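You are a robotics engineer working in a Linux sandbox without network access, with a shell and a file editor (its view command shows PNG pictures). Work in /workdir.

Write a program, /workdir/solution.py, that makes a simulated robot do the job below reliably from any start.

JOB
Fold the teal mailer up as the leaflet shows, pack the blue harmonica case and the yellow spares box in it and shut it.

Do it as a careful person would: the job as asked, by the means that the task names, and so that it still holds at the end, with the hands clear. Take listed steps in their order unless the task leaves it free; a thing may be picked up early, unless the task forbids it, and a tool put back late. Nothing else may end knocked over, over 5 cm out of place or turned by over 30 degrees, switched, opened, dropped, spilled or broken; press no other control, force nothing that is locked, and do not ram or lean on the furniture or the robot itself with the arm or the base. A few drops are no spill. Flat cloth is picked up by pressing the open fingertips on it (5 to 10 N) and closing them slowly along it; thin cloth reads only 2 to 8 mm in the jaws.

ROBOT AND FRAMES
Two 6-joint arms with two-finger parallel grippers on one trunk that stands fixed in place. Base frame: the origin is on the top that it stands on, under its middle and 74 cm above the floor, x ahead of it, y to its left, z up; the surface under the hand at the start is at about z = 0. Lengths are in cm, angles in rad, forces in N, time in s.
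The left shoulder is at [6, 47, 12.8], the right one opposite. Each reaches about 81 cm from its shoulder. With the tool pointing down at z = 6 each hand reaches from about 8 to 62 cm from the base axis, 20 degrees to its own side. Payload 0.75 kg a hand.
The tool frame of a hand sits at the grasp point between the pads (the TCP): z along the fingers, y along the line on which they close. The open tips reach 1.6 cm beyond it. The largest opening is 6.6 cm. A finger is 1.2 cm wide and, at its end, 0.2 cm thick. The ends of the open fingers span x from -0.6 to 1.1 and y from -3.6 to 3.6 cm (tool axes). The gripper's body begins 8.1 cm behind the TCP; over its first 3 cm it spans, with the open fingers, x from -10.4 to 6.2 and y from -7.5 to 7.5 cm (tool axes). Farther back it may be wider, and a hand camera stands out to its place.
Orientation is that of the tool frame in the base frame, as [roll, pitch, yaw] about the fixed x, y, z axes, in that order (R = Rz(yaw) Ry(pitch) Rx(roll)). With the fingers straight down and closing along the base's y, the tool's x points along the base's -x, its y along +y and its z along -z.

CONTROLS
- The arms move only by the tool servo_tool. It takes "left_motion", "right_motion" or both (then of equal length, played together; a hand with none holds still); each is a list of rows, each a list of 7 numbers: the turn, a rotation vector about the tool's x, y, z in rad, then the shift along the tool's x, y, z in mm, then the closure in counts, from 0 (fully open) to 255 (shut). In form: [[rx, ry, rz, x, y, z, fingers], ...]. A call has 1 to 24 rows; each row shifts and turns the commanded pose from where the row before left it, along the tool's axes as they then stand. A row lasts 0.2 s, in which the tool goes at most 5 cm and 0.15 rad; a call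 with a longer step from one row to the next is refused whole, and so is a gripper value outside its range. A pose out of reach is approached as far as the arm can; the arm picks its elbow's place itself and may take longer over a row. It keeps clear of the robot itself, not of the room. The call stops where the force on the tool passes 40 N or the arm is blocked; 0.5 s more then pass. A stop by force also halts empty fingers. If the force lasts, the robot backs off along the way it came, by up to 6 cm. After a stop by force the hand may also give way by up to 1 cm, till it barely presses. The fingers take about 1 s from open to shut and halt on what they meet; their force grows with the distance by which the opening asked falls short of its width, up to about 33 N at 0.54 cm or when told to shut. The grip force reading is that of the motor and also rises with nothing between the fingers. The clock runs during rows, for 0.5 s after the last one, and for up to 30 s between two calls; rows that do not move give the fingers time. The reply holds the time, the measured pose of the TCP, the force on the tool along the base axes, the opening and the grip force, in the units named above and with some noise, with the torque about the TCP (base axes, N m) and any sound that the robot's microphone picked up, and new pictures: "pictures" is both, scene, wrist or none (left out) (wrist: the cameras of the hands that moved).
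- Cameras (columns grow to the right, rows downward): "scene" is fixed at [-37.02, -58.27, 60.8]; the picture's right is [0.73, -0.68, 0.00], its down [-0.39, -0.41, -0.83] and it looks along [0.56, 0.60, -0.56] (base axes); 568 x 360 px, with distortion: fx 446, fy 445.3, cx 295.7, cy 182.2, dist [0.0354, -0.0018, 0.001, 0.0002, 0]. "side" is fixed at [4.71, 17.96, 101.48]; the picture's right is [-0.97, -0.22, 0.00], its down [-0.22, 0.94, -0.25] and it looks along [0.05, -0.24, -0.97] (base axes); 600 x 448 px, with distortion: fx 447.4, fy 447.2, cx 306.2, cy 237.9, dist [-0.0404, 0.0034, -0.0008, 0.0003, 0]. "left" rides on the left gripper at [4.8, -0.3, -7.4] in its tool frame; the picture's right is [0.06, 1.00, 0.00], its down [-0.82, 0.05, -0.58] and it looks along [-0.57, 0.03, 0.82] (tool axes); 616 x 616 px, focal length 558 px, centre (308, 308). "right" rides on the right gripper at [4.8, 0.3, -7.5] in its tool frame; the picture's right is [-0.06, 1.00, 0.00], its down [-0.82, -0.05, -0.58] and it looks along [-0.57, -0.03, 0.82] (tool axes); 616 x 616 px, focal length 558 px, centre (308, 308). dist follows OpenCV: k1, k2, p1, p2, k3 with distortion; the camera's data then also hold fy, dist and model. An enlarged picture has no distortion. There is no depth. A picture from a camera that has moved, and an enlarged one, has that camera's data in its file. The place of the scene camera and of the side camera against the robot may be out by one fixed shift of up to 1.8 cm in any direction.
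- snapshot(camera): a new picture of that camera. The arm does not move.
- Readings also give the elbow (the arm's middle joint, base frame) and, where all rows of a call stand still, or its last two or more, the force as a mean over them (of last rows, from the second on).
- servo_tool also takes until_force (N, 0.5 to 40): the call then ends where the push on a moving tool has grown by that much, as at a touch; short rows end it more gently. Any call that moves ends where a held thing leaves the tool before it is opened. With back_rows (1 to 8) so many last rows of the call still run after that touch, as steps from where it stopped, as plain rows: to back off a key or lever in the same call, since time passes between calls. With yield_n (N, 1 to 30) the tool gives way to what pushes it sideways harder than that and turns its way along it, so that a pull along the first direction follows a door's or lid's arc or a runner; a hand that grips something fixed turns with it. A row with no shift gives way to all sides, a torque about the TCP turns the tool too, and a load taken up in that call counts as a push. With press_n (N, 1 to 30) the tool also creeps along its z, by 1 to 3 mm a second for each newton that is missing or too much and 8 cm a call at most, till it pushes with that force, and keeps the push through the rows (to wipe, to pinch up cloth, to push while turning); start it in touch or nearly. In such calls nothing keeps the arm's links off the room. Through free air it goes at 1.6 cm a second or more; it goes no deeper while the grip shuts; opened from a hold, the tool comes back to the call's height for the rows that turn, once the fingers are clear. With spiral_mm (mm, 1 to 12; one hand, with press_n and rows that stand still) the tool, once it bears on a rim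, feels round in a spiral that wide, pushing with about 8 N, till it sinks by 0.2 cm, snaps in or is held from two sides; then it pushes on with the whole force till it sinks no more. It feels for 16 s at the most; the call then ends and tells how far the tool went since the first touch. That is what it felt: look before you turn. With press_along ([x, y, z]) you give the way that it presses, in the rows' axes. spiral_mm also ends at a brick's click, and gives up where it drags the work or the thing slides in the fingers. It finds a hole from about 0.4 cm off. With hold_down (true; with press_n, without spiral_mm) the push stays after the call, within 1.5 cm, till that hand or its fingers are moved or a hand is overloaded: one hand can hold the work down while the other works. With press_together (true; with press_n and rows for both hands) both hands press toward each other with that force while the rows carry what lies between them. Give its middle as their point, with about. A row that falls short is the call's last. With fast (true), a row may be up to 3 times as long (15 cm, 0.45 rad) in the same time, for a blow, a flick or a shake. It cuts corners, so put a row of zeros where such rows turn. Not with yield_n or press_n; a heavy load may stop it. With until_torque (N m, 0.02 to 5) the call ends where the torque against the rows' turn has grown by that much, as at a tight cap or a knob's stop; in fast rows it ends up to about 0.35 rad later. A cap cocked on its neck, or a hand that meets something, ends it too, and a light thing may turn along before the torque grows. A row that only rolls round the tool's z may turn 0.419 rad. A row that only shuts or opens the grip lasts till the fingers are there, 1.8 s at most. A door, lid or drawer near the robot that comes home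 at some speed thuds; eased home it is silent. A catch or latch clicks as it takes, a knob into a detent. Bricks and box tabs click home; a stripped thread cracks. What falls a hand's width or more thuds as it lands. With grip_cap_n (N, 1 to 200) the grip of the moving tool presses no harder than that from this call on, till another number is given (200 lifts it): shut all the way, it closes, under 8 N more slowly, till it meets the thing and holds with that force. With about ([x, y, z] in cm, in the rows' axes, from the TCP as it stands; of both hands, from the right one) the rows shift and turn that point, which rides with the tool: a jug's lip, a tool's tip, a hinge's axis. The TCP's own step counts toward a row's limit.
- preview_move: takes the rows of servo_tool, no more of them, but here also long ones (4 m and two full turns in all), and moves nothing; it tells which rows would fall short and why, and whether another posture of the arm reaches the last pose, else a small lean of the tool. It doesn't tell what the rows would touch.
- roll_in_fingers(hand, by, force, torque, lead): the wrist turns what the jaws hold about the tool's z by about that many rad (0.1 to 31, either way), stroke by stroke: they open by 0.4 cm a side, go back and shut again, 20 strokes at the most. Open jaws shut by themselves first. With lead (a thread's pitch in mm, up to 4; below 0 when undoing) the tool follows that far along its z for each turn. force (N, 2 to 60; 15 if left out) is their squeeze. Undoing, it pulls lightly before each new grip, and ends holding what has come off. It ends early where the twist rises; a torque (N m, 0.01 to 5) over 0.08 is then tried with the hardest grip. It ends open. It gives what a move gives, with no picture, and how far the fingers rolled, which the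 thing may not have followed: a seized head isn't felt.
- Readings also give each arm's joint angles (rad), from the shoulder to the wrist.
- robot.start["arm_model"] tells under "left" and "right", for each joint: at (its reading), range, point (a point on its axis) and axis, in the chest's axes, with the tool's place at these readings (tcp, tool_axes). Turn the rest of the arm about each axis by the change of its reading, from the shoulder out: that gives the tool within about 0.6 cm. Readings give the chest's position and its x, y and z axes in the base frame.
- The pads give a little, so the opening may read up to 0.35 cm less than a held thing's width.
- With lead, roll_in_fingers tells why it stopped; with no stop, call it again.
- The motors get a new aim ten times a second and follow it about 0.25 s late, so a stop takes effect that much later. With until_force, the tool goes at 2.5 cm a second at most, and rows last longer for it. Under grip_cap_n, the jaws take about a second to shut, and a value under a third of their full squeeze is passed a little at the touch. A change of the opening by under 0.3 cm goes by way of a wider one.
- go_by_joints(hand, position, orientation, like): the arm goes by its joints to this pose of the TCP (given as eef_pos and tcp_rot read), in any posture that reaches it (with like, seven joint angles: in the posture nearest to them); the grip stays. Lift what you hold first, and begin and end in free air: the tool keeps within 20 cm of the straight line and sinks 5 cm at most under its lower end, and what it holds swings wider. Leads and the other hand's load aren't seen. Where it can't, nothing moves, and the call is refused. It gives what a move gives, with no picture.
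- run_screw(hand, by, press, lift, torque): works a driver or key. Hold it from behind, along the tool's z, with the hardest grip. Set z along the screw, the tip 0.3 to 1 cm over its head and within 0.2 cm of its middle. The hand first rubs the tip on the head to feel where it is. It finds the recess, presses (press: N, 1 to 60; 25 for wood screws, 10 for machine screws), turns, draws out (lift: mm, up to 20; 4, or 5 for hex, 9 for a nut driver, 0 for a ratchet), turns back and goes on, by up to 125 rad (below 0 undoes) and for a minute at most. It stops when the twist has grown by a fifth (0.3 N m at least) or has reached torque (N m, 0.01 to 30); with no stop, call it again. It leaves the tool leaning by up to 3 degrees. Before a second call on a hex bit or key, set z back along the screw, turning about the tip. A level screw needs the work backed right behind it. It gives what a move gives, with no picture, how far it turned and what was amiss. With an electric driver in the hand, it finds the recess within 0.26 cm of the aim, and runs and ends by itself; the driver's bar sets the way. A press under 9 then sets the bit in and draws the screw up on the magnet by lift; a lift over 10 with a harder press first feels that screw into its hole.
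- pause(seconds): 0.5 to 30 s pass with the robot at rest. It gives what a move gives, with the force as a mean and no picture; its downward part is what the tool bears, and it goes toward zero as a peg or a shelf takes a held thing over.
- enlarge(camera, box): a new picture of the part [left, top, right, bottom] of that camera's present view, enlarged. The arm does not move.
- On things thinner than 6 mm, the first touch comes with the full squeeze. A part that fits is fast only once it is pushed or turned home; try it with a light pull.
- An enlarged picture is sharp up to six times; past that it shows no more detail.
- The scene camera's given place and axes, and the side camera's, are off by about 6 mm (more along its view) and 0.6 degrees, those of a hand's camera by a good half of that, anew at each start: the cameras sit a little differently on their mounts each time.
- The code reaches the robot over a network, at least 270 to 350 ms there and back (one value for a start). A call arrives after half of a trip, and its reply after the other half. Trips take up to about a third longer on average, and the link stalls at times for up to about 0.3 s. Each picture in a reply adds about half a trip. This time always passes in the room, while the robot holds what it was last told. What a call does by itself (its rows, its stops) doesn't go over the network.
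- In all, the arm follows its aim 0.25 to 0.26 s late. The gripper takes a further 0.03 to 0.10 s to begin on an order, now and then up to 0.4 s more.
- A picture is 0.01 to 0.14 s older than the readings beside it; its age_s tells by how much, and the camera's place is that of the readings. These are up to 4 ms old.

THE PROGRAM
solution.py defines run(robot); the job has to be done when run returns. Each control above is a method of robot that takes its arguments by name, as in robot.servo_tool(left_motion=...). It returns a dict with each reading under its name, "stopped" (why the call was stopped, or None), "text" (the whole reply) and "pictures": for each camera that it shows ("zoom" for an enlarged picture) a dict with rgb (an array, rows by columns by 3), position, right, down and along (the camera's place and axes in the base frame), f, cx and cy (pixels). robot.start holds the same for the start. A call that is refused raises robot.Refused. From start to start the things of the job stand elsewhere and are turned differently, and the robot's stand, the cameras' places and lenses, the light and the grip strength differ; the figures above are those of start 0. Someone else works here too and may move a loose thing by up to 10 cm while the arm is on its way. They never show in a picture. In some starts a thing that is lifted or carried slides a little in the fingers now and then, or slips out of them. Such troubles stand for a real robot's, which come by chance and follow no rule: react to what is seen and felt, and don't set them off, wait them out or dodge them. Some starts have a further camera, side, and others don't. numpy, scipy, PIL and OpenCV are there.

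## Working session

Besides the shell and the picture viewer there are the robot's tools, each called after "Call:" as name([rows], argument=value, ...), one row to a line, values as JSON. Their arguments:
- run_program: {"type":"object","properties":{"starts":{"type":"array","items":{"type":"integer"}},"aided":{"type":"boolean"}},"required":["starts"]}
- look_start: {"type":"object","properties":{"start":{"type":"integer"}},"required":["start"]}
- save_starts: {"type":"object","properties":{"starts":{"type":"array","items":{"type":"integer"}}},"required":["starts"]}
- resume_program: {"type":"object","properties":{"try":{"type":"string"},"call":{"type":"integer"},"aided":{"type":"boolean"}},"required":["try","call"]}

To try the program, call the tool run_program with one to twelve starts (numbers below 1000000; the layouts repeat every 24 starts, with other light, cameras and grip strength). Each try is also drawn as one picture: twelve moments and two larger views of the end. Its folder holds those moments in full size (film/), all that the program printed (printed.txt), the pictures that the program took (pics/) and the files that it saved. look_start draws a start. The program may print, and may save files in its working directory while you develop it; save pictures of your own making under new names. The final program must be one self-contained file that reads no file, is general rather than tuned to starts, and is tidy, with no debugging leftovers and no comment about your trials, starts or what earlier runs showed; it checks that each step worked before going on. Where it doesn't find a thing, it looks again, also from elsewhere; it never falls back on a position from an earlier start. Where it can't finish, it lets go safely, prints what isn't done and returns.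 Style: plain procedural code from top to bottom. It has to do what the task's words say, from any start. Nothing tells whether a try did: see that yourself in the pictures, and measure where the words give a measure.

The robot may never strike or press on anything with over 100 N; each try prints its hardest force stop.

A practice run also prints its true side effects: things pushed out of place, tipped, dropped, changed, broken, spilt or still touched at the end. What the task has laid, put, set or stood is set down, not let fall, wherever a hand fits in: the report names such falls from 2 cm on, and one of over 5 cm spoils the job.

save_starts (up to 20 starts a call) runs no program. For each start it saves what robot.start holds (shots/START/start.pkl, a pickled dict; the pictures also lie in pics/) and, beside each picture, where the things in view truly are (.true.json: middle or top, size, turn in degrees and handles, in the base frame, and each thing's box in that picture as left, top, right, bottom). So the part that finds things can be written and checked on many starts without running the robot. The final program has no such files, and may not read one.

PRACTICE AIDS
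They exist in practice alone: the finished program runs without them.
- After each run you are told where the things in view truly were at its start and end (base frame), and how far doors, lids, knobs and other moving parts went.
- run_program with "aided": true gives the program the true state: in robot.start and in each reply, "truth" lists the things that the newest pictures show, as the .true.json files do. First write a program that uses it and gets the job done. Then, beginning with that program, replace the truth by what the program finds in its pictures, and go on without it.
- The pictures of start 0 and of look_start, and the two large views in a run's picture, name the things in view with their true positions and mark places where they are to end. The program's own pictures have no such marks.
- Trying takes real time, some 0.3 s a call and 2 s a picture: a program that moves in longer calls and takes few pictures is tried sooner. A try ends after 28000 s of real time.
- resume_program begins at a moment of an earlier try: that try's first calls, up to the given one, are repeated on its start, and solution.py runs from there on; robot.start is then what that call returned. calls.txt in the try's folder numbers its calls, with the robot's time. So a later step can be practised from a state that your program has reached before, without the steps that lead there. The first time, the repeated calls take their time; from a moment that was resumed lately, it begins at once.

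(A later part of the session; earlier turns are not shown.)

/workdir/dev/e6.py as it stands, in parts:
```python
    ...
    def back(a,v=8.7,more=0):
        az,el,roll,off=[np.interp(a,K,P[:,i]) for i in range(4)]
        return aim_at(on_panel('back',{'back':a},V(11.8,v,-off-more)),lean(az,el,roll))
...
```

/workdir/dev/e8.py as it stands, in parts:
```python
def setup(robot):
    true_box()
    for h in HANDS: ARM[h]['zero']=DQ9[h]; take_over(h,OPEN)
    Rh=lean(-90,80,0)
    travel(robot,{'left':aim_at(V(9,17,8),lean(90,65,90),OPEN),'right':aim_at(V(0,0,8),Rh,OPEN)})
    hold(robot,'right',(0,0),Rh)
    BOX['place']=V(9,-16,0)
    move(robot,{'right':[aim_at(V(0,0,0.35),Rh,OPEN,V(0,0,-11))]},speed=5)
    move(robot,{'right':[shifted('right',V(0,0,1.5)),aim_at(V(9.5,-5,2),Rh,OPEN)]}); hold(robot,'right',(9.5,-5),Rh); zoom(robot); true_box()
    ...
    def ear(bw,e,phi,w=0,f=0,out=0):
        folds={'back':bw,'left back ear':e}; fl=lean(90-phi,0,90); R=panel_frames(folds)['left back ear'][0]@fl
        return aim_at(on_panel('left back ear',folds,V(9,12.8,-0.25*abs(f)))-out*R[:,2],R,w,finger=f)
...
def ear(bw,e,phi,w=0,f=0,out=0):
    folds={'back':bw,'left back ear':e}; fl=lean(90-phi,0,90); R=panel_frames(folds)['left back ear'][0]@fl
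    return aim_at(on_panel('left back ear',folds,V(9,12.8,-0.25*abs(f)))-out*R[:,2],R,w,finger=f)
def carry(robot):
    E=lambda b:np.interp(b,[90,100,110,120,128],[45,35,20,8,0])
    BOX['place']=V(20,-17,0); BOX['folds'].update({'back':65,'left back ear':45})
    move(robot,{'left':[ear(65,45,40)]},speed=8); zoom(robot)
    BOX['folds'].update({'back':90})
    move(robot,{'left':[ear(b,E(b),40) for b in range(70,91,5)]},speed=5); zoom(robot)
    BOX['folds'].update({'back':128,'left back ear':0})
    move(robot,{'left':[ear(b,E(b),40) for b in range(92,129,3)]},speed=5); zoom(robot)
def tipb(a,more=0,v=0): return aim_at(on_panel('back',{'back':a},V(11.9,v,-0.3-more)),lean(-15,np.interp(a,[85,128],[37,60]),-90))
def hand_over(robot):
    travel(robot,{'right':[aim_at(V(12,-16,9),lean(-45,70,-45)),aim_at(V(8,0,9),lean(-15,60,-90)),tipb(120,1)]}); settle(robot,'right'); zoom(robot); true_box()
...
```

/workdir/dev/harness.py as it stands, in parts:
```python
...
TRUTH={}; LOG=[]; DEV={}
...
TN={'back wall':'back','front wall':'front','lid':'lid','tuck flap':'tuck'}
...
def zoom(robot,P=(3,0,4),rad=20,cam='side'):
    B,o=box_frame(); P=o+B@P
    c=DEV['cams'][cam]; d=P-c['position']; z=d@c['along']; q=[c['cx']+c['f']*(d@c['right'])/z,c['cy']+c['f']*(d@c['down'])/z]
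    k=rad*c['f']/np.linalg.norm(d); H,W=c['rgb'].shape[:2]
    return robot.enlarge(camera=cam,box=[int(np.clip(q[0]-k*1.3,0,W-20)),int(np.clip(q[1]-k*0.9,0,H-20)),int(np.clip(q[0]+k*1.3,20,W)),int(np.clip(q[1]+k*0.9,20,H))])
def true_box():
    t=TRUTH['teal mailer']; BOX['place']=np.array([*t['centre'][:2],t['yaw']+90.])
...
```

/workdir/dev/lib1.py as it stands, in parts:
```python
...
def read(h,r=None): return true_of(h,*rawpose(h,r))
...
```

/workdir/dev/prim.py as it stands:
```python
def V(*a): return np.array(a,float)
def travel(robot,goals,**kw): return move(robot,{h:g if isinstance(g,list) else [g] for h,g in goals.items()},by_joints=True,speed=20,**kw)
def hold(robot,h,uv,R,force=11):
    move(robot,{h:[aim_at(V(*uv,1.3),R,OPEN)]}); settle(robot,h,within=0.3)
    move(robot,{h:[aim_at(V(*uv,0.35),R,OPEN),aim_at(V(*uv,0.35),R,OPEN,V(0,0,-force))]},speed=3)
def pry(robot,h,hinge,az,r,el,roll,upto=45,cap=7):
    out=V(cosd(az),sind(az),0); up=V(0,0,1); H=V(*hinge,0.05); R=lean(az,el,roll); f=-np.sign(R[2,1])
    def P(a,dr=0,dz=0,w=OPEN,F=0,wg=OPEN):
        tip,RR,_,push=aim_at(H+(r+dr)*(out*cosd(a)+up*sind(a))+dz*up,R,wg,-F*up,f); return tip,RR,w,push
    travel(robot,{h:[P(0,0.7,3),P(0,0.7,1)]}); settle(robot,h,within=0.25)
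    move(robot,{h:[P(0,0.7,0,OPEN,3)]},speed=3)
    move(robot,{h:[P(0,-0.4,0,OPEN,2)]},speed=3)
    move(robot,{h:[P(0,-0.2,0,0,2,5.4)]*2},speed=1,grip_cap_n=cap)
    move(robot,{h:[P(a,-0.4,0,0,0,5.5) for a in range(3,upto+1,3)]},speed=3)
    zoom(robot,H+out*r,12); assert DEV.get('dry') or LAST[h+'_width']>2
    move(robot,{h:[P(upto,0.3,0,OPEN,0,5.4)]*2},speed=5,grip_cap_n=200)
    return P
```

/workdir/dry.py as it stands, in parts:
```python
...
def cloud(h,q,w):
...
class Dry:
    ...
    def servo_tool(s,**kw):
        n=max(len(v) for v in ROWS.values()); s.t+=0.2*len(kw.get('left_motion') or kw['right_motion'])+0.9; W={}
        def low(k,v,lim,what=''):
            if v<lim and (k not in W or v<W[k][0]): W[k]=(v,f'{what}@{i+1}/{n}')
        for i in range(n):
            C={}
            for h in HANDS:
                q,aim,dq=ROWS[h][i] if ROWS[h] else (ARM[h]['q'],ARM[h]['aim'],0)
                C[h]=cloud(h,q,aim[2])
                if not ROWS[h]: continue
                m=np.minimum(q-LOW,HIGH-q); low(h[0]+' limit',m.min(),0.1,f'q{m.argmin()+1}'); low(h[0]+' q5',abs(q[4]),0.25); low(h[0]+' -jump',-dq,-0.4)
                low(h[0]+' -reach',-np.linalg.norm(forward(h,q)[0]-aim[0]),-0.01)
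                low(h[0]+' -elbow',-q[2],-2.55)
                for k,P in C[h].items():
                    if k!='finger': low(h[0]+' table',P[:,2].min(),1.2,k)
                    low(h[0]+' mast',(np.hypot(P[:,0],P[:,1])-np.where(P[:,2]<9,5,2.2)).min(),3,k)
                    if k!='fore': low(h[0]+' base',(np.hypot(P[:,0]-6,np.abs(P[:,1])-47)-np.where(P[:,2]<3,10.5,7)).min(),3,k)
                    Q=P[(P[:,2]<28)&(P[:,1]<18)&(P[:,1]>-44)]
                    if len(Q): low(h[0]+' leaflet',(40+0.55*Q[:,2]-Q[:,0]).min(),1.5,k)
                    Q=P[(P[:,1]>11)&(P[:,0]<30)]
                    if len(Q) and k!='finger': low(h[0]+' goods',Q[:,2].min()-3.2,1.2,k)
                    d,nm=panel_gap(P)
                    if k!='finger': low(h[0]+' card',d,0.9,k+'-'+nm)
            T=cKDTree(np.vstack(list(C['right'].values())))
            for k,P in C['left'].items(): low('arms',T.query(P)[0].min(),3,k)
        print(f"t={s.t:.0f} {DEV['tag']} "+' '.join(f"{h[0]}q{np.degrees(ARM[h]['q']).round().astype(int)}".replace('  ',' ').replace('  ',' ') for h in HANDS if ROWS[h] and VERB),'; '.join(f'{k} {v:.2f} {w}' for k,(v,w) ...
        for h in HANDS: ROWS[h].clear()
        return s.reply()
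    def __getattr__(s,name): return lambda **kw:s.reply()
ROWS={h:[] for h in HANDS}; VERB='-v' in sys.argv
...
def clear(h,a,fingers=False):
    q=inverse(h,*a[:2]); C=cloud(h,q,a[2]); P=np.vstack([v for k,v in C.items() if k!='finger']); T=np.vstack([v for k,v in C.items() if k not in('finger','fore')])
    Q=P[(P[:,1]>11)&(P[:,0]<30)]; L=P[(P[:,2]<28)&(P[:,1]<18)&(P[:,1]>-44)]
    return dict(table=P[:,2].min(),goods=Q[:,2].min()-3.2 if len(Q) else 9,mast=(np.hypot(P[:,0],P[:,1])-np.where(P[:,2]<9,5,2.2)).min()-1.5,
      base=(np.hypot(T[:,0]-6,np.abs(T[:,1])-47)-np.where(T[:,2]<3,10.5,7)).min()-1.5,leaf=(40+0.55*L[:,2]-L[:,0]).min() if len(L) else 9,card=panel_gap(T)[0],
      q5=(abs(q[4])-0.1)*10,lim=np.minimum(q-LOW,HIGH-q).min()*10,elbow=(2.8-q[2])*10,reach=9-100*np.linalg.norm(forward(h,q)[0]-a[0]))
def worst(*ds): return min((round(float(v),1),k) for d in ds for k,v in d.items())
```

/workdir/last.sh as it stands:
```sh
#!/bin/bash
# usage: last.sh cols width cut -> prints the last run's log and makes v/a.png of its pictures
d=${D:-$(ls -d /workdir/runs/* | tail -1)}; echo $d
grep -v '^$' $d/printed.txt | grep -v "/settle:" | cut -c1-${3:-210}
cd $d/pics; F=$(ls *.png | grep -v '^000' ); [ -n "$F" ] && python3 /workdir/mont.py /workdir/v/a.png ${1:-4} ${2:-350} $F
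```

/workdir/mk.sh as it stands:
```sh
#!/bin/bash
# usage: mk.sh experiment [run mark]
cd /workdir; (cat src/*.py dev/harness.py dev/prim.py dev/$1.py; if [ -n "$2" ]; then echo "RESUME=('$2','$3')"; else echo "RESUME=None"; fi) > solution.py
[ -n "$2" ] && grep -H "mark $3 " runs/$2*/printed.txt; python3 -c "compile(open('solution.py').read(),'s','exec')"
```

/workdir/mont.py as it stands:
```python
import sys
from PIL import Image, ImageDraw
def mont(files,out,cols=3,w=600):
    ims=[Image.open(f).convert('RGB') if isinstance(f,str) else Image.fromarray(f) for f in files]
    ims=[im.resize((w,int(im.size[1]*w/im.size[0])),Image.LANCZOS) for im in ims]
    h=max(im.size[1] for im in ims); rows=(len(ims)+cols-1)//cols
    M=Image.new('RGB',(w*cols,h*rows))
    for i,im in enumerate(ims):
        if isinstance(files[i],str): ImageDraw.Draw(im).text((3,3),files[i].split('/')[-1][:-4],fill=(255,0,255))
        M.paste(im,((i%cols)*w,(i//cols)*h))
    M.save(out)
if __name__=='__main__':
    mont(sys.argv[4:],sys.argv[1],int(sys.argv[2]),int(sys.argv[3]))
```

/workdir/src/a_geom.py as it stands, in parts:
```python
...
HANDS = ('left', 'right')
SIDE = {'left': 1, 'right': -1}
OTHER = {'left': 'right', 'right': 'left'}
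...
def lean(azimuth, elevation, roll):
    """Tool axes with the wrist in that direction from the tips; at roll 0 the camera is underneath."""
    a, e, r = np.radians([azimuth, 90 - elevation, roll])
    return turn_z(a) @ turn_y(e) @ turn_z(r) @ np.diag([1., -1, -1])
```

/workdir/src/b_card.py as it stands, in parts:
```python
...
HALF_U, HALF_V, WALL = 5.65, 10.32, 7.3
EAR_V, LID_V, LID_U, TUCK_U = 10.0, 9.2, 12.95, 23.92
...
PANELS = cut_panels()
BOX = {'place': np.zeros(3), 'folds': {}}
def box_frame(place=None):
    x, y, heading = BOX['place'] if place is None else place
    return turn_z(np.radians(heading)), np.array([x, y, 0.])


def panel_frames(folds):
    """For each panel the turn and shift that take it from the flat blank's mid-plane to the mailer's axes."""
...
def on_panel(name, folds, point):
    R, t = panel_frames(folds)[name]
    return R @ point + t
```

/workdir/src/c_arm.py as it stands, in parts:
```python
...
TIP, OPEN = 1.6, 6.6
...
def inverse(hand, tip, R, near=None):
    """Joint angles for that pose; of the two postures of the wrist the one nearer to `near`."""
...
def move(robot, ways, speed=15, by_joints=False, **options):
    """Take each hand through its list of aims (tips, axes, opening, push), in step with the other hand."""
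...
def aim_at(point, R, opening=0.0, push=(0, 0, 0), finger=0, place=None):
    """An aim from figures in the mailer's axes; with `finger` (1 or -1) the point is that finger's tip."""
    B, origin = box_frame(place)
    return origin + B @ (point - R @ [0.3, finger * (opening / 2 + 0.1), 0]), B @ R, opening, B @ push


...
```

Call:
resume_program(try="016_start9", call=28, aided=true)

```text
start 9: the program ran to its end; ended at 76 s after 17 calls; force stops 0; side effects: none; picture: runs/019_start9/film.png
truly, at the start (base frame, cm): teal mailer middle [12.3, -14.1, 0.2], turned -93.0 degrees; blue harmonica case middle [12.8, 26.3, 1.8], turned -109.0 degrees; teal mailer inside top [12.7, -14.2, 0.3], turned -93.0 degrees; yellow spares box middle [6.0, 28.7, 1.3], turned -109.0 degrees; teal mailer left lid wing middle [31.2, -3.1, 0.2], turned to 0.0 degrees (shut 90.0, open 0.0); teal mailer lid middle [30.7, -15.0, 0.2], turned to -0.0 degrees (shut 90.0, open 0.0); teal mailer tuck flap middle [39.5, -15.5, 0.2], turned to -0.0 degrees (shut 90.0, open 0.0); teal mailer left back ear middle [22.0, -2.1, 0.2], turned to 0.0 degrees (shut 90.0, open 0.0); mailer leaflet middle [55.9, -16.1, 13.3], turned -106.0 degrees; teal mailer back wall middle [21.6, -14.6, 0.2], turned to -0.0 degrees (shut 90.0, open 0.0); teal mailer right lid wing middle [30.1, -26.9, 0.2], turned to 0.0 degrees (shut 90.0, open 0.0); teal mailer left outer wall middle [13.0, -0.2, 0.2], turned to -0.0 degrees (shut 90.0, open 0.0); teal mailer right back ear middle [20.8, -27.1, 0.2], turned to 0.0 degrees (shut 90.0, open 0.0); teal mailer left wall top middle [13.2, 3.8, 0.2], turned to 0.0 degrees (shut 90.0, open 0.0); teal mailer left inner wall middle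 [13.4, 7.7, 0.2], turned to 0.0 degrees (shut 90.0, open 0.0); red patch lead middle [41.2, 24.2, 0.3]
truly, at the end (base frame, cm): teal mailer middle [10.8, -13.1, 0.2], turned -103.0 degrees; blue harmonica case middle [12.8, 26.3, 1.8], turned -109.0 degrees; teal mailer inside top [11.2, -13.2, 0.3], turned -103.0 degrees; yellow spares box middle [6.0, 28.7, 1.3], turned -109.0 degrees; teal mailer lid middle [20.9, -15.4, 12.1], turned to 1.1 degrees (shut 90.0, open 0.0); teal mailer back wall middle [17.7, -14.6, 3.6], turned to 67.9 degrees (shut 90.0, open 0.0); teal mailer left inner wall middle [15.6, 8.3, 0.3], turned to 0.8 degrees (shut 90.0, open 0.0); teal mailer tuck flap middle [24.0, -16.0, 20.2], turned to -0.0 degrees (shut 90.0, open 0.0); teal mailer left lid wing middle [23.5, -3.7, 12.0], turned to 0.3 degrees (shut 90.0, open 0.0); teal mailer left wall top middle [14.8, 4.5, 0.2], turned to 0.9 degrees (shut 90.0, open 0.0); teal mailer left back ear middle [19.9, -2.3, 3.6], turned to 10.8 degrees (shut 90.0, open 0.0); teal mailer right lid wing middle [18.2, -27.0, 12.0], turned to 0.2 degrees (shut 90.0, open 0.0); teal mailer left outer wall middle [13.9, 0.6, 0.2], turned to -0.0 degrees (shut 90.0, open 0.0); teal mailer right back ear middle [14.8, -26.8, 3.4], turned to 0.1 degrees (shut 90.0, open 0.0); teal mailer left front ear middle [4.6, 1.2, 0.2], turned to 0.0 degrees (shut 90.0, open 0.0); teal mailer right outer wall middle [7.7, -26.7, 0.2], turned to -0.0 degrees (shut 90.0, open 0.0)
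truly, parts that move: teal mailer left lid wing turns from 90 (shut) to 0 (open) degrees: 0 at the start, 0 to 0.3 on the way, 0.3 at the end; teal mailer lid turns from 90 (shut) to 0 (open) degrees: -0 at the start, -0 to 1.2 on the way, 1.1 at the end; teal mailer tuck flap turns from 90 (shut) to 0 (open) degrees: -0 at the start, -0 to -0 on the way, -0 at the end; teal mailer left back ear turns from 90 (shut) to 0 (open) degrees: 0 at the start, -0.2 to 46.8 on the way, 10.8 at the end; teal mailer back wall turns from 90 (shut) to 0 (open) degrees: -0 at the start, -0 to 126.4 on the way, 67.9 at the end; teal mailer right lid wing turns from 90 (shut) to 0 (open) degrees: 0 at the start, 0 to 0.2 on the way, 0.2 at the end; teal mailer left outer wall turns from 90 (shut) to 0 (open) degrees: -0 at the start, -0.1 to 0.1 on the way, -0 at the end; teal mailer right back ear turns from 90 (shut) to 0 (open) degrees: 0 at the start, 0 to 0.1 on the way, 0.1 at the end
```

```bash
cd /workdir && ./last.sh 3 450
```

```text
/workdir/runs/019_start9
29 t=50.4 carry:413 | l 5.0 12.0 3.9 e -2 0 -1 F -6 15 1 w 0.22 
30 t=None carry/zoom:350 side box[18.7, -16.5, 0.2] yaw-3 tilt1 BW=60 LBE=47
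31 t=52.8 carry:415 | l 3.8 12.1 3.5 e 2 1 0 F 2 -2 6 w 0.25 
32 t=None carry/zoom:350 side box[19.1, -16.6, 0.2] yaw-2 BW=84 LBE=47
33 t=56.9 carry:417 | l 3.5 12.9 3.0 e -1 1 2 F 0 -9 -6 w 0.22 
34 t=None carry/zoom:350 side box[19.2, -16.6, 0.2] yaw-1 tilt1 BW=125
=== mark carry at call 34
35 t=60.9 hand_over/travel:371 | r 3.7 -0.1 6.1 e 0 -1 -1 F 10 8 -2 w 0.00 
36 t=None hand_over/zoom:350 side box[19.2, -16.5, 0.2] yaw-1 tilt1 BW=126
37 t=63.2 hand_over:421 | r 2.3 -0.0 5.2 e 2 -0 -1 F 12 10 -3 w 0.00 
38 t=66.5 hand_over:423 | l 1.9 24.2 10.5 e -1 1 1 F 2 -12 -6 w 1.48 
39 t=None hand_over/zoom:350 side box[13.4, -13.6, 0.2] yaw-10 BW=88 LBE=11
40 t=69.4 hand_over:425 | r -0.4 0.1 2.1 e -1 1 1 F 3 0 6 w 0.00 
41 t=None hand_over/zoom:350 side box[11.0, -13.2, 0.2] yaw-13 BW=86 LBE=11
42 t=72.6 hand_over:426 | r 2.7 -0.0 5.6 e -1 -0 -1 F -9 -7 0 w 0.00 
43 t=None hand_over/zoom:350 side box[10.8, -13.1, 0.2] yaw-13 BW=74 LBE=11
44 t=75.3 hand_over:428 | r 6.4 0.1 6.3 e -1 1 -0 F -13 -7 1 w 0.00 
45 t=None hand_over/zoom:350 side box[10.8, -13.1, 0.2] yaw-13 BW=68 LBE=11
=== mark hand_over at call 45
```

View /workdir/v/a.png

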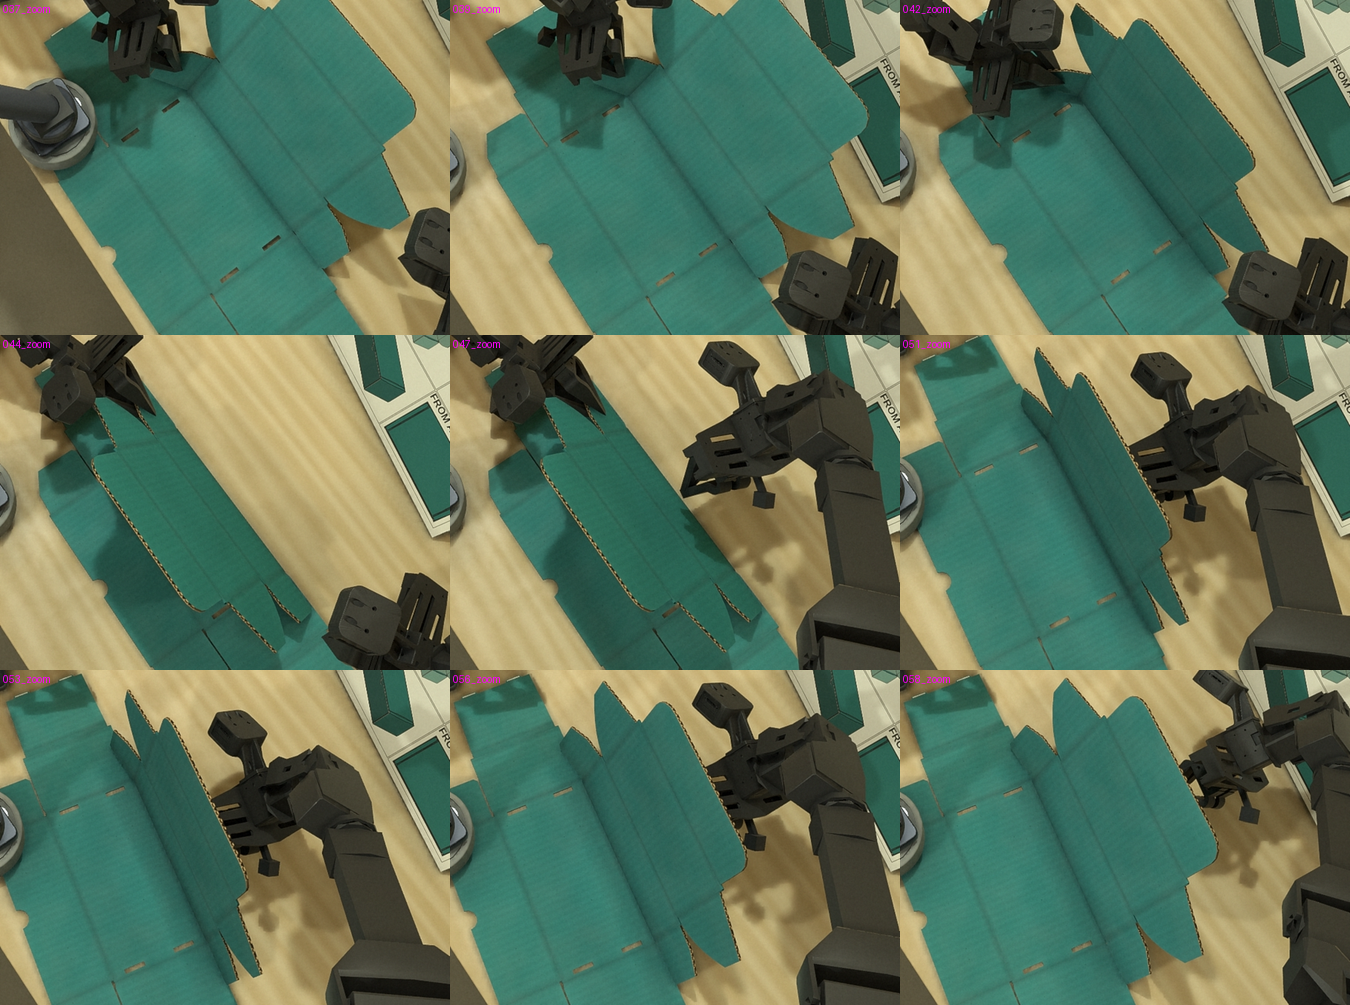

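```bash
cd /workdir && python3 - <<'E'
s=open('dev/e8.py').read()
s=s[:s.index('def carry')]+'''def carry(robot):
    E=lambda b:np.interp(b,[65,90,110,130,150],[0,-15,-32,-45,-50])
    BOX['place']=V(20,-17,0); BOX['folds'].update({'back':65,'left back ear':45})
    move(robot,{'left':[ear(65,45,40)]+[ear(65,e,40) for e in range(40,-1,-5)]},speed=8)
    for a,b,d in ((70,90,5),(95,110,5),(113,131,3),(134,152,3),(155,170,5),(165,90,-5)):
        BOX['folds'].update({'back':b,'left back ear':E(b)})
        move(robot,{'left':[ear(x,E(x),40) for x in range(a,b+d,d)]},speed=5); zoom(robot)
    move(robot,{'left':[ear(90,-15,40,2.5)]*2+[ear(90,-15,40,2.5,out=5)]},speed=5); zoom(robot)
STEPS=[setup,back_up,carry]
'''
open('dev/e8.py','w').write(s)
E
./mk.sh e8 016 back_up; python3 dry.py 9 -v 2>&1 | grep -v '^$' | cut -c1-250 | tail -9
```

```text
runs/016_start9/printed.txt:=== mark back_up at call 28
t=45 carry:413 lq[ 52 32 98 76 45 -82] 
t=47 carry:416 lq[ 55 29 100 71 38 -104] 
t=48 carry:416 lq[ 58 28 96 53 37 -109] 
t=51 carry:416 lq[ 66 26 94 24 32 -99] 
t=53 carry:416 lq[ 75 25 98 -22 25 -65] 
t=55 carry:416 lq[ 83 27 103 -69 30 -22] l mast -0.63 block@4/4
t=59 carry:416 lq[ 55 29 100 71 38 -104] l mast 0.89 block@1/16; l card 0.00 rail-left wing@5/16
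t=61 carry:417 lq[ 51 22 105 68 42 -103] 
=== mark carry at call 39
```

Call:
resume_program(try="016_start9", call=28, aided=true)

```text
start 9: the program ran to its end; ended at 72 s after 15 calls; force stops 0; side effects: none; picture: runs/020_start9/film.png
truly, at the start (base frame, cm): teal mailer middle [12.3, -14.1, 0.2], turned -93.0 degrees; blue harmonica case middle [12.8, 26.3, 1.8], turned -109.0 degrees; teal mailer inside top [12.7, -14.2, 0.3], turned -93.0 degrees; yellow spares box middle [6.0, 28.7, 1.3], turned -109.0 degrees; teal mailer left lid wing middle [31.2, -3.1, 0.2], turned to 0.0 degrees (shut 90.0, open 0.0); teal mailer lid middle [30.7, -15.0, 0.2], turned to -0.0 degrees (shut 90.0, open 0.0); teal mailer tuck flap middle [39.5, -15.5, 0.2], turned to -0.0 degrees (shut 90.0, open 0.0); teal mailer left back ear middle [22.0, -2.1, 0.2], turned to 0.0 degrees (shut 90.0, open 0.0); mailer leaflet middle [55.9, -16.1, 13.3], turned -106.0 degrees; teal mailer back wall middle [21.6, -14.6, 0.2], turned to -0.0 degrees (shut 90.0, open 0.0); teal mailer right lid wing middle [30.1, -26.9, 0.2], turned to 0.0 degrees (shut 90.0, open 0.0); teal mailer left outer wall middle [13.0, -0.2, 0.2], turned to -0.0 degrees (shut 90.0, open 0.0); teal mailer right back ear middle [20.8, -27.1, 0.2], turned to 0.0 degrees (shut 90.0, open 0.0); teal mailer left wall top middle [13.2, 3.8, 0.2], turned to 0.0 degrees (shut 90.0, open 0.0); teal mailer left inner wall middle [13.4, 7.7, 0.2], turned to 0.0 degrees (shut 90.0, open 0.0); red patch lead middle [41.2, 24.2, 0.3]
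truly, at the end (base frame, cm): teal mailer middle [18.1, -15.8, 0.2], turned -99.0 degrees; blue harmonica case middle [12.8, 26.3, 1.8], turned -109.0 degrees; teal mailer inside top [18.5, -15.8, 0.3], turned -99.0 degrees; yellow spares box middle [6.0, 28.7, 1.3], turned -109.0 degrees; teal mailer left back ear middle [26.6, -4.5, 3.5], turned to -6.4 degrees (shut 90.0, open 0.0); teal mailer right lid wing middle [24.1, -28.8, 12.7], turned to 0.2 degrees (shut 90.0, open 0.0); teal mailer left lid wing middle [27.8, -5.3, 12.7], turned to 1.0 degrees (shut 90.0, open 0.0); teal mailer right back ear middle [22.7, -29.2, 3.5], turned to -7.8 degrees (shut 90.0, open 0.0); teal mailer left wall top middle [21.0, 2.0, 0.2], turned to 1.1 degrees (shut 90.0, open 0.0); teal mailer left outer wall middle [20.3, -1.9, 0.2], turned to 0.2 degrees (shut 90.0, open 0.0); teal mailer left inner wall middle [21.6, 5.9, 0.3], turned to 0.8 degrees (shut 90.0, open 0.0); teal mailer right wall top middle [15.3, -33.5, 0.2], turned to -0.1 degrees (shut 90.0, open 0.0); teal mailer right inner wall middle [14.6, -37.4, 0.2], turned to -0.1 degrees (shut 90.0, open 0.0); teal mailer right outer wall middle [15.9, -29.6, 0.2], turned to 0.2 degrees (shut 90.0, open 0.0); teal mailer left front ear middle [11.1, -2.0, 0.2], turned to 1.3 degrees (shut 90.0, open 0.0); teal mailer back wall middle [24.4, -16.8, 3.8], turned to 79.2 degrees (shut 90.0, open 0.0)
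truly, parts that move: teal mailer left lid wing turns from 90 (shut) to 0 (open) degrees: 0 at the start, 0 to 1 on the way, 1 at the end; teal mailer lid turns from 90 (shut) to 0 (open) degrees: -0 at the start, -0 to 1 on the way, 1 at the end; teal mailer tuck flap turns from 90 (shut) to 0 (open) degrees: -0 at the start, -0 to -0 on the way, -0 at the end; teal mailer left back ear turns from 90 (shut) to 0 (open) degrees: 0 at the start, -44.6 to 44 on the way, -6.4 at the end; teal mailer back wall turns from 90 (shut) to 0 (open) degrees: -0 at the start, -0 to 146.2 on the way, 79.2 at the end; teal mailer right lid wing turns from 90 (shut) to 0 (open) degrees: 0 at the start, 0 to 0.2 on the way, 0.2 at the end; teal mailer left outer wall turns from 90 (shut) to 0 (open) degrees: -0 at the start, -0 to 5.7 on the way, 0.2 at the end; teal mailer right back ear turns from 90 (shut) to 0 (open) degrees: 0 at the start, -18.7 to 0.1 on the way, -7.8 at the end
```

```bash
cd /workdir && ./last.sh 4 380
```

```text
/workdir/runs/020_start9
29 t=52.0 carry:413 | l 7.1 12.7 3.3 e -0 -1 1 F -9 10 4 w 0.25 
30 t=53.9 carry:416 | l 6.4 12.7 3.5 e 0 -0 -0 F 8 -10 -5 w 0.22 
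31 t=None carry/zoom:350 side box[18.4, -15.9, 0.2] yaw-8 tilt1 BW=87 LBE=-7
32 t=56.1 carry:416 | l 6.0 12.5 3.7 e 1 1 -2 F 1 1 -6 w 0.22 
33 t=None carry/zoom:350 side box[18.5, -15.9, 0.2] yaw-8 tilt1 BW=107 LBE=-24
34 t=59.0 carry:416 | l 5.0 12.0 3.9 e 0 -0 -1 F 2 -2 -5 w 0.20 
35 t=None carry/zoom:350 side box[18.2, -16.3, 0.3] yaw-8 tilt1 BW=125 LBE=-39
36 t=62.0 carry:416 | l 3.9 11.8 3.9 e 2 -0 3 F 6 -14 -1 w 0.22 
37 t=None carry/zoom:350 side box[17.7, -16.4, 0.4] yaw-8 tilt2 BW=140 LBE=-44 RBE=-6
38 t=64.2 carry:416 | l 3.0 11.6 3.7 e 3 -2 9 F 2 -2 12 w 0.42 
39 t=None carry/zoom:350 side box[16.9, -16.6, 0.4] yaw-10 tilt2 BW=146 LBE=-40 RBE=-19
40 t=68.7 carry:416 | l 6.3 12.8 3.2 e -1 1 -3 F 3 -3 6 w 0.22 
41 t=None carry/zoom:350 side box[18.1, -15.8, 1.6] yaw-10 tilt7 BW=89 LBE=-7 LOW=6 RBE=-8 RIW=-2 ROW=-3 RWT=-2
42 t=71.5 carry:417 | l 7.2 16.5 6.2 e -2 1 -5 F 8 -12 -5 w 2.49 
43 t=None carry/zoom:350 side box[18.1, -15.8, 0.2] yaw-9 BW=79 LBE=-6 RBE=-8
=== mark carry at call 43
```

View /workdir/v/a.png

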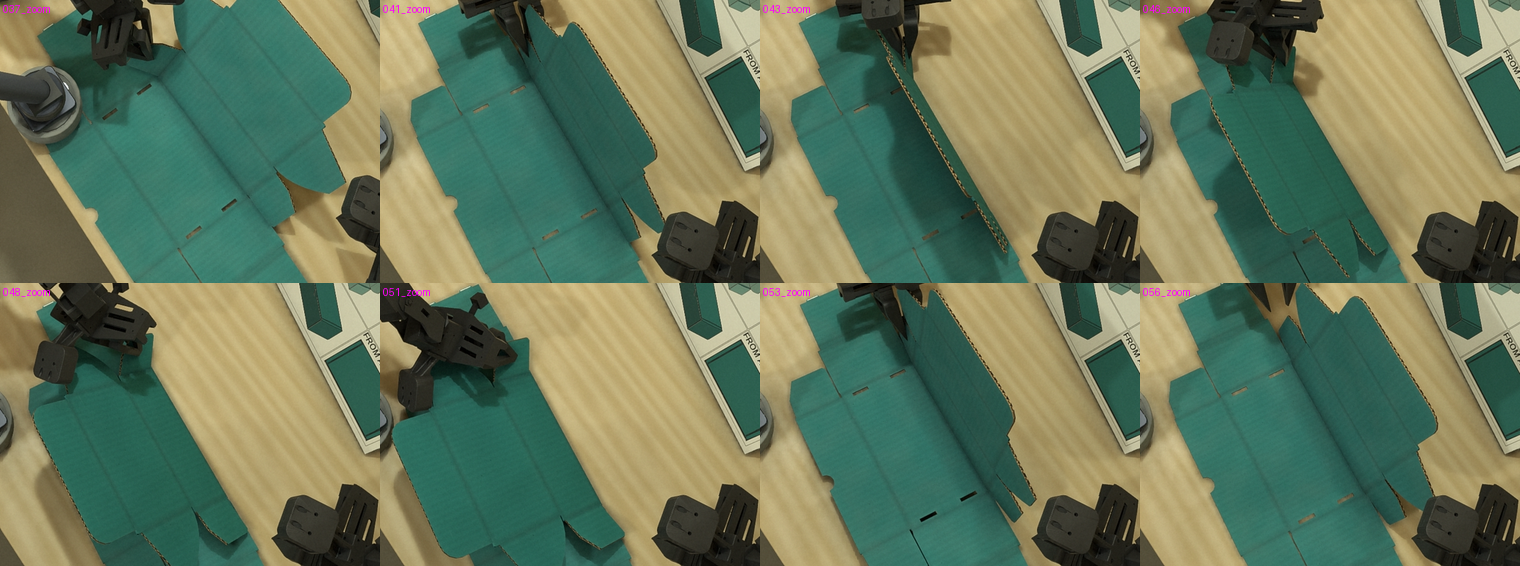

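```bash
cd /workdir && python3 - <<'E'
s=open('dev/e8.py').read()
s=s[:s.index('def carry')]+'''def see(robot,*a):
    zoom(robot,*a)
    if not DEV.get('dry'):
        true_box()
        for k,n in TN.items():
            if 'teal mailer '+k in TRUTH: BOX['folds'][n]=TRUTH['teal mailer '+k]['now']
def F(**k):
    f=dict(BOX['folds']); f.update({a.replace('_',' '):b for a,b in k.items()}); return f
def at(aim,folds):
    DEV.setdefault('ff',{})[tuple(np.round(aim[0],4))]=folds if DEV.get('dry') else 0; return aim
def carry(robot):
    E=lambda b:np.interp(b,[65,90,110,130,150],[0,-15,-32,-45,-50])
    BOX['place']=V(26,-18.5,5); BOX['folds'].update({'back':65,'left back ear':45})
    move(robot,{'left':[ear(65,45,40)]+[ear(65,e,40) for e in range(40,-1,-5)]},speed=8)
    move(robot,{'left':[at(ear(x,E(x),40),F(back=x,left_back_ear=E(x))) for x in range(68,157,4)]},speed=5); zoom(robot)
    move(robot,{'left':[at(ear(x,E(x),40),F(back=x,left_back_ear=E(x))) for x in range(152,91,-4)]},speed=5)
    BOX['folds'].update({'back':78,'left back ear':-6})
    move(robot,{'left':[ear(90,-15,40,2.5)]*2+[ear(90,-15,40,2.5,out=5)]},speed=5); see(robot)
def front_up(robot):
    Rh=lean(90,50,0); R=lean(180,70,-90); v=7
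    travel(robot,{'left':aim_at(V(0,17,4),Rh,OPEN)}); hold(robot,'left',(0,16.6),Rh,8)
    travel(robot,{'right':[aim_at(V(-4,-19,10),lean(-90,90,0),OPEN),aim_at(V(-11,v-6,8),R,OPEN)]})
    pry(robot,'right',(-HALF_U,v),180,7.3,70,-90,45)
    P=lambda a:at(aim_at(on_panel('front',{'front':a},V(-HALF_U-np.interp(a,[45,65],[7.2,6.2]),v,-0.15)),R,2.5,finger=-np.sign(R[2,1])),F(front=a))
    move(robot,{'right':[P(a) for a in range(45,91,5)]},speed=5); zoom(robot)
    move(robot,{'right':[P(a) for a in range(95,136,5)]},speed=5); zoom(robot)
    move(robot,{'right':[P(a) for a in range(140,161,5)]},speed=5); zoom(robot)
    move(robot,{'right':[P(a) for a in range(150,64,-10)]+[aim_at(V(-8,v,10),R,2.5)]},speed=8); BOX['folds']['front']=78; see(robot)
SWEEP={'left back':[(70,42,90),(90,50,90),(115,72,90)],'right back':[(-70,42,-90),(-90,50,-90),(-115,72,-90)],
       'left front':[(120,72,180),(100,72,180),(80,72,180)],'right front':[(180,80,-90),(-135,80,-90),(-90,80,-90)]}
def sweep_aim(side,wall,e,l=4,up=0):
    d=1 if wall=='back' else -1; n=f'{side} {wall} ear'; f=dict(BOX['folds']); f[n]=e
    R=lean(*[np.interp(e,[0,45,100],c) for c in zip(*SWEEP[f'{side} {wall}'])])
    return at(aim_at(on_panel(n,f,V(d*(HALF_U+4.3),SIDE[side]*(EAR_V+l),-0.5))+V(0,0,up),R),f if e>0 else F())
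STEPS=[setup,back_up,carry,front_up]
'''
open('dev/e9.py','w').write(s)
s=open('dry.py').read()
s=s.replace("""            C={}
""","""            C={}
            for h in HANDS:
                if ROWS[h]: BOX['folds']=dict(DEV.get('ff',{}).get(tuple(np.round(ROWS[h][i][1][0],4)),BOX['folds']))
""").replace("W={}\n","W={}; keep=BOX['folds']\n").replace("        for h in HANDS: ROWS[h].clear()\n","        for h in HANDS: ROWS[h].clear()\n        BOX['folds']=keep\n")
s+='''
def clear_at(h,a):
    keep=BOX['folds']; BOX['folds']=DEV.get('ff',{}).get(tuple(np.round(a[0],4)),keep); d=clear(h,a); BOX['folds']=keep; return d
def show(h,aims,other=None):
    for a in aims:
        d=clear_at(h,a)
        if other is not None: d['arms']=apart(h,a,other)
        print('  ',np.degrees(inverse(h,*a[:2])).round().astype(int),*[f'{k} {v:.1f}' for k,v in d.items() if v<2.5])
def apart(h,a,b):
    return cKDTree(np.vstack(list(cloud(h,inverse(h,*a[:2]),a[2]).values()))).query(np.vstack(list(cloud(OTHER[h],inverse(OTHER[h],*b[:2]),b[2]).values())))[0].min()
'''
open('dry.py','w').write(s)
E
./mk.sh e9 016 back_up; python3 dry.py 9 -v 2>&1 | grep -v '^$' | cut -c1-250 | tail -22
cat > /tmp/s.py <<'E'
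from dry import *
BOX['place']=V(25,-18,0); BOX['folds']={'back':78,'front':78}
for k in SWEEP:
  for flip in (0,180):
    print(k,flip); s,w=k.split(); SWEEP[k]=[(a,b,c+flip) for a,b,c in SWEEP[k]]
    show(s,[sweep_aim(s,w,e) for e in (-20,20,60,140)])
E
python3 - < /tmp/s.py
```

```text
runs/016_start9/printed.txt:=== mark back_up at call 28
=== mark back_up at call 24
t=46 carry:423 lq[ 49 36 90 73 44 -76] 
t=51 carry:424 lq[ 73 29 91 -30 28 -57] 
t=55 carry:425 lq[ 52 33 92 67 38 -99] 
t=58 carry:427 lq[ 48 25 98 65 41 -98] 
=== mark carry at call 30
t=59 front_up/travel:371 lq[ 64 19 109 45 19 -60] 
t=60 front_up/hold:373 lq[ 64 23 109 54 17 -70] 
t=62 front_up/hold:374 lq[ 64 24 110 59 16 -74] 
t=68 front_up/travel:371 rq[ 87 -8 128 -23 59 -176] r limit -0.03 q6@35/35
t=71 front_up/travel:371  
t=72 pry/travel:371 rq[ 87 9 121 -26 51 -171] r limit 0.01 q6@1/3
t=73 front_up/pry:380 rq[ 87 10 121 -27 49 -170] r limit 0.08 q6@1/2
t=75 front_up/pry:381 rq[ 85 10 121 -27 49 -172] r limit 0.06 q6@2/2
t=77 front_up/pry:382 rq[ 87 10 121 -27 49 -170] r limit 0.06 q6@1/5
t=80 front_up/pry:383 rq[ 83 5 117 -24 56 -179] r limit -0.07 q6@15/15
t=82 front_up/pry:385 rq[ 84 5 117 -24 57 -179] r limit -0.06 q6@1/2
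t=85 front_up:434 rq[ 78 6 114 -23 56 175] r limit -0.08 q6@6/11; r -jump -6.27 @6/11
t=88 front_up:435 rq[ 71 10 112 -23 52 169] r limit 0.02 q6@1/9; arms 1.95 block@8/9
t=90 front_up:436 rq[ 69 13 112 -24 48 169] arms 2.32 block@1/5
t=93 front_up:437 rq[ 83 1 113 -22 63 178] arms 1.95 block@3/12; r limit -0.06 q6@9/12
=== mark front_up at call 50
left back 0
   [48 37 82 58 51 -6] leaf -2.6 card 0.6
   [52 30 92 55 40  3] leaf 1.8 card 0.4
   [62 27 90 22 32 54] card 2.1
   [69 46 52 -1 64 94] card 0.1
left back 180
   [ 48  37  83  58  51 173] card 0.5 lim 0.4
   [  53   29   93   56   39 -177] card 0.9 lim -0.4
   [  63   27   91   21   32 -125] card 1.3
   [ 69  46  52  -1  64 -85] card 0.1
right back 0
   [  1  14 124  48  71 -48] leaf -2.6 card 0.6
   [  1   4 135  50  63 -43] leaf 1.8 card 0.4
   [ 12 -12 145  48  46 -15] card 2.1
   [ 38  -9 135  13  38  53] card 0.1
right back 180
   [  0  13 125  48  71 132] card 0.5
   [  0   3 136  50  63 137] card 0.9
   [ 13 -13 146  48  45 165] card 1.3 lim 1.7
   [  39   -9  136   13   38 -125] card 0.1
left front 0
   [  81   26   88   -8   49 -154]
   [  76   26   88   -3   48 -171] lim 0.7
   [ 72  29  81   5  52 164] lim 2.0
   [ 72  41  61   9  62 149]
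left front 180
   [81 27 87 -8 50 25]
   [76 27 86 -3 49  9]
   [ 72  30  79   5  53 -16]
   [ 72  42  59   9  64 -31]
right front 0
   [ 65 -27 151 -12  52 162] base -1.7 lim 2.2 elbow 1.6
   [ 48 -12 138   2  64 -83]
   [ 44 -22 146   3  47  75]
   [ 49 -13 138   9  48  43] card 0.6
right front 180
   [ 66 -25 150 -12  51 -17] elbow 1.8
   [ 46 -12 138   1  64  96]
   [  46  -23  146    3   47 -103]
   [  50  -14  138    9   48 -135]
```

```bash
cd /workdir && cat >> dry.py <<'E'
def _sdf():
    out={}
    for n,p in PANELS.items():
        poly=np.array(p[3]); lo=poly.min(0)-4; sz=((poly.max(0)+4-lo)*10).astype(int)
        m=np.ones(sz[::-1],np.uint8); cv2.fillPoly(m,[np.round((poly-lo)*10).astype(np.int32)],0); out[n]=(lo,cv2.distanceTransform(m,cv2.DIST_L2,5)/10)
    return out
SDF=_sdf(); _PF={}
def panel_gap(P):
    B,o=box_frame(); P=(P-o)@B; best=(4,''); key=tuple(sorted(BOX['folds'].items()))
    if key not in _PF: _PF[key]=panel_frames(BOX['folds'])
    for n,(R,t) in _PF[key].items():
        L=(P-t)@R; L=L[np.abs(L[:,2])<4]
        if not len(L): continue
        lo,D=SDF[n]; ij=np.clip(((L[:,:2]-lo)*10).astype(int),0,np.array(D.shape[::-1])-1)
        best=min(best,(float(np.hypot(D[ij[:,1],ij[:,0]],L[:,2]).min()),n))
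    return best
def search(h,stages,azs,els,rolls,step=(31,16,31),cap=2.2):
    """stages: functions R -> clearance dict(s). Best bottleneck path over a grid of leans."""
    import itertools
    C=np.array(list(itertools.product(azs,els,rolls))); S=[]; Q=[]
    for f in stages:
        r=[f(lean(*c)) for c in C]; S.append([worst(*x[0]) for x in r]); Q.append(np.array([inverse(h,*x[1][:2]) for x in r]))
    sc=np.array([[min(v,cap) for v,_ in s] for s in S]); cost=np.exp(-2*sc)*300
    D=np.abs(C[:,None]-C[None]); ok=(D<=step).all(2); tot=cost[0]; back=[]
    for k in range(1,len(stages)):
        dq=np.abs(Q[k-1][:,None]-Q[k][None]).max(2)
        M=tot[:,None]+np.where(ok&(dq<1.6),D.sum(2)/60,1e9); back.append(M.argmin(0)); tot=M.min(0)+cost[k]
    i=[int(tot.argmin())]
    for b in back[::-1]: i.insert(0,int(b[i[0]]))
    return [(tuple(int(x) for x in C[j]),S[k][j]) for k,j in enumerate(i)]
E
cat > /tmp/s.py <<'E'
from dry import *
import time
def stage(s,w,e,h,l):
    def f(R):
        ds=[]; d=1 if w=='back' else -1; n=f'{s} {w} ear'
        for place in ((21,-18,-4),(23,-17,4)):
            BOX['place']=V(*place); BOX['folds']={'back':81,'front':78,n:e}
            a=aim_at(on_panel(n,BOX['folds'],V(d*(HALF_U+h),SIDE[s]*(EAR_V+l),-0.5)),R); ds.append(clear(s,a))
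        return ds,a
    return f
for s in HANDS:
    for w in ('back','front'):
        t=time.time()
        print(s,w,search(s,[stage(s,w,e,4,3.7) for e in (-30,10,50,95,135)],SIDE[s]*np.arange(50,181,15),(35,45,55,65,75),range(-180,180,30)),time.time()-t)
E
python3 - < /tmp/s.py
```

```text
left back [((170, 45, 30), (2.3, 'card')), ((170, 45, 60), (2.2, 'lim')), ((170, 55, 60), (2.7, 'card')), ((170, 65, 60), (2.7, 'card')), ((170, 65, 60), (2.0, 'card'))] 8.060975313186646
left front [((65, 75, -30), (2.6, 'mast')), ((65, 75, -30), (4.0, 'card')), ((65, 75, -30), (4.0, 'card')), ((65, 75, -30), (3.7, 'card')), ((65, 75, -30), (4.0, 'card'))] 7.781881809234619
right back [((-80, 45, -30), (1.5, 'card')), ((-95, 55, -30), (1.4, 'card')), ((-125, 65, -30), (1.0, 'elbow')), ((-155, 65, -30), (1.7, 'elbow')), ((-170, 65, -60), (2.0, 'card'))] 8.13593053817749
right front [((-50, 75, -60), (1.1, 'elbow')), ((-50, 75, -60), (1.4, 'elbow')), ((-50, 75, -60), (2.1, 'elbow')), ((-80, 75, -30), (2.2, 'card')), ((-80, 75, -30), (2.6, 'elbow'))] 7.585651874542236
```

```bash
cd /workdir && sed -i "s/ds.append(clear(s,a))/ds.append(clear(s,a)); ds.append({'side':2+10*float(R[:,2]@panel_frames(BOX['folds'])[n][0][:,2])})/; s/np.arange(50,181,15)/np.arange(35,181,15)/; s/(-30,10,50,95,135)/(-20,5,30,60,95,135)/" /tmp/s.py && python3 - < /tmp/s.py
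```

```text
left back [((50, 35, -30), (2.8, 'leaf')), ((65, 35, 0), (2.8, 'card')), ((95, 45, 30), (1.7, 'q5')), ((125, 55, 0), (2.7, 'card')), ((140, 55, 30), (2.4, 'card')), ((170, 65, 60), (2.0, 'card'))] 11.120458126068115
left front [((155, 75, 0), (1.9, 'mast')), ((155, 75, 0), (2.4, 'side')), ((155, 75, 0), (2.8, 'side')), ((155, 75, 0), (3.1, 'side')), ((155, 75, 0), (2.6, 'card')), ((155, 75, 0), (2.6, 'side'))] 10.71148943901062
right back [((-50, 45, 0), (1.9, 'card')), ((-65, 45, -30), (1.8, 'card')), ((-95, 55, -60), (1.3, 'elbow')), ((-110, 65, -90), (1.3, 'elbow')), ((-140, 65, -90), (1.3, 'elbow')), ((-170, 65, -60), (2.0, 'card'))] 10.951762676239014
right front [((-170, 75, 30), (1.2, 'elbow')), ((-170, 75, 30), (1.2, 'elbow')), ((-170, 75, 30), (1.4, 'elbow')), ((-170, 75, 30), (1.9, 'elbow')), ((-155, 75, 30), (2.2, 'elbow')), ((-155, 75, 30), (2.6, 'side'))] 10.838157892227173
```

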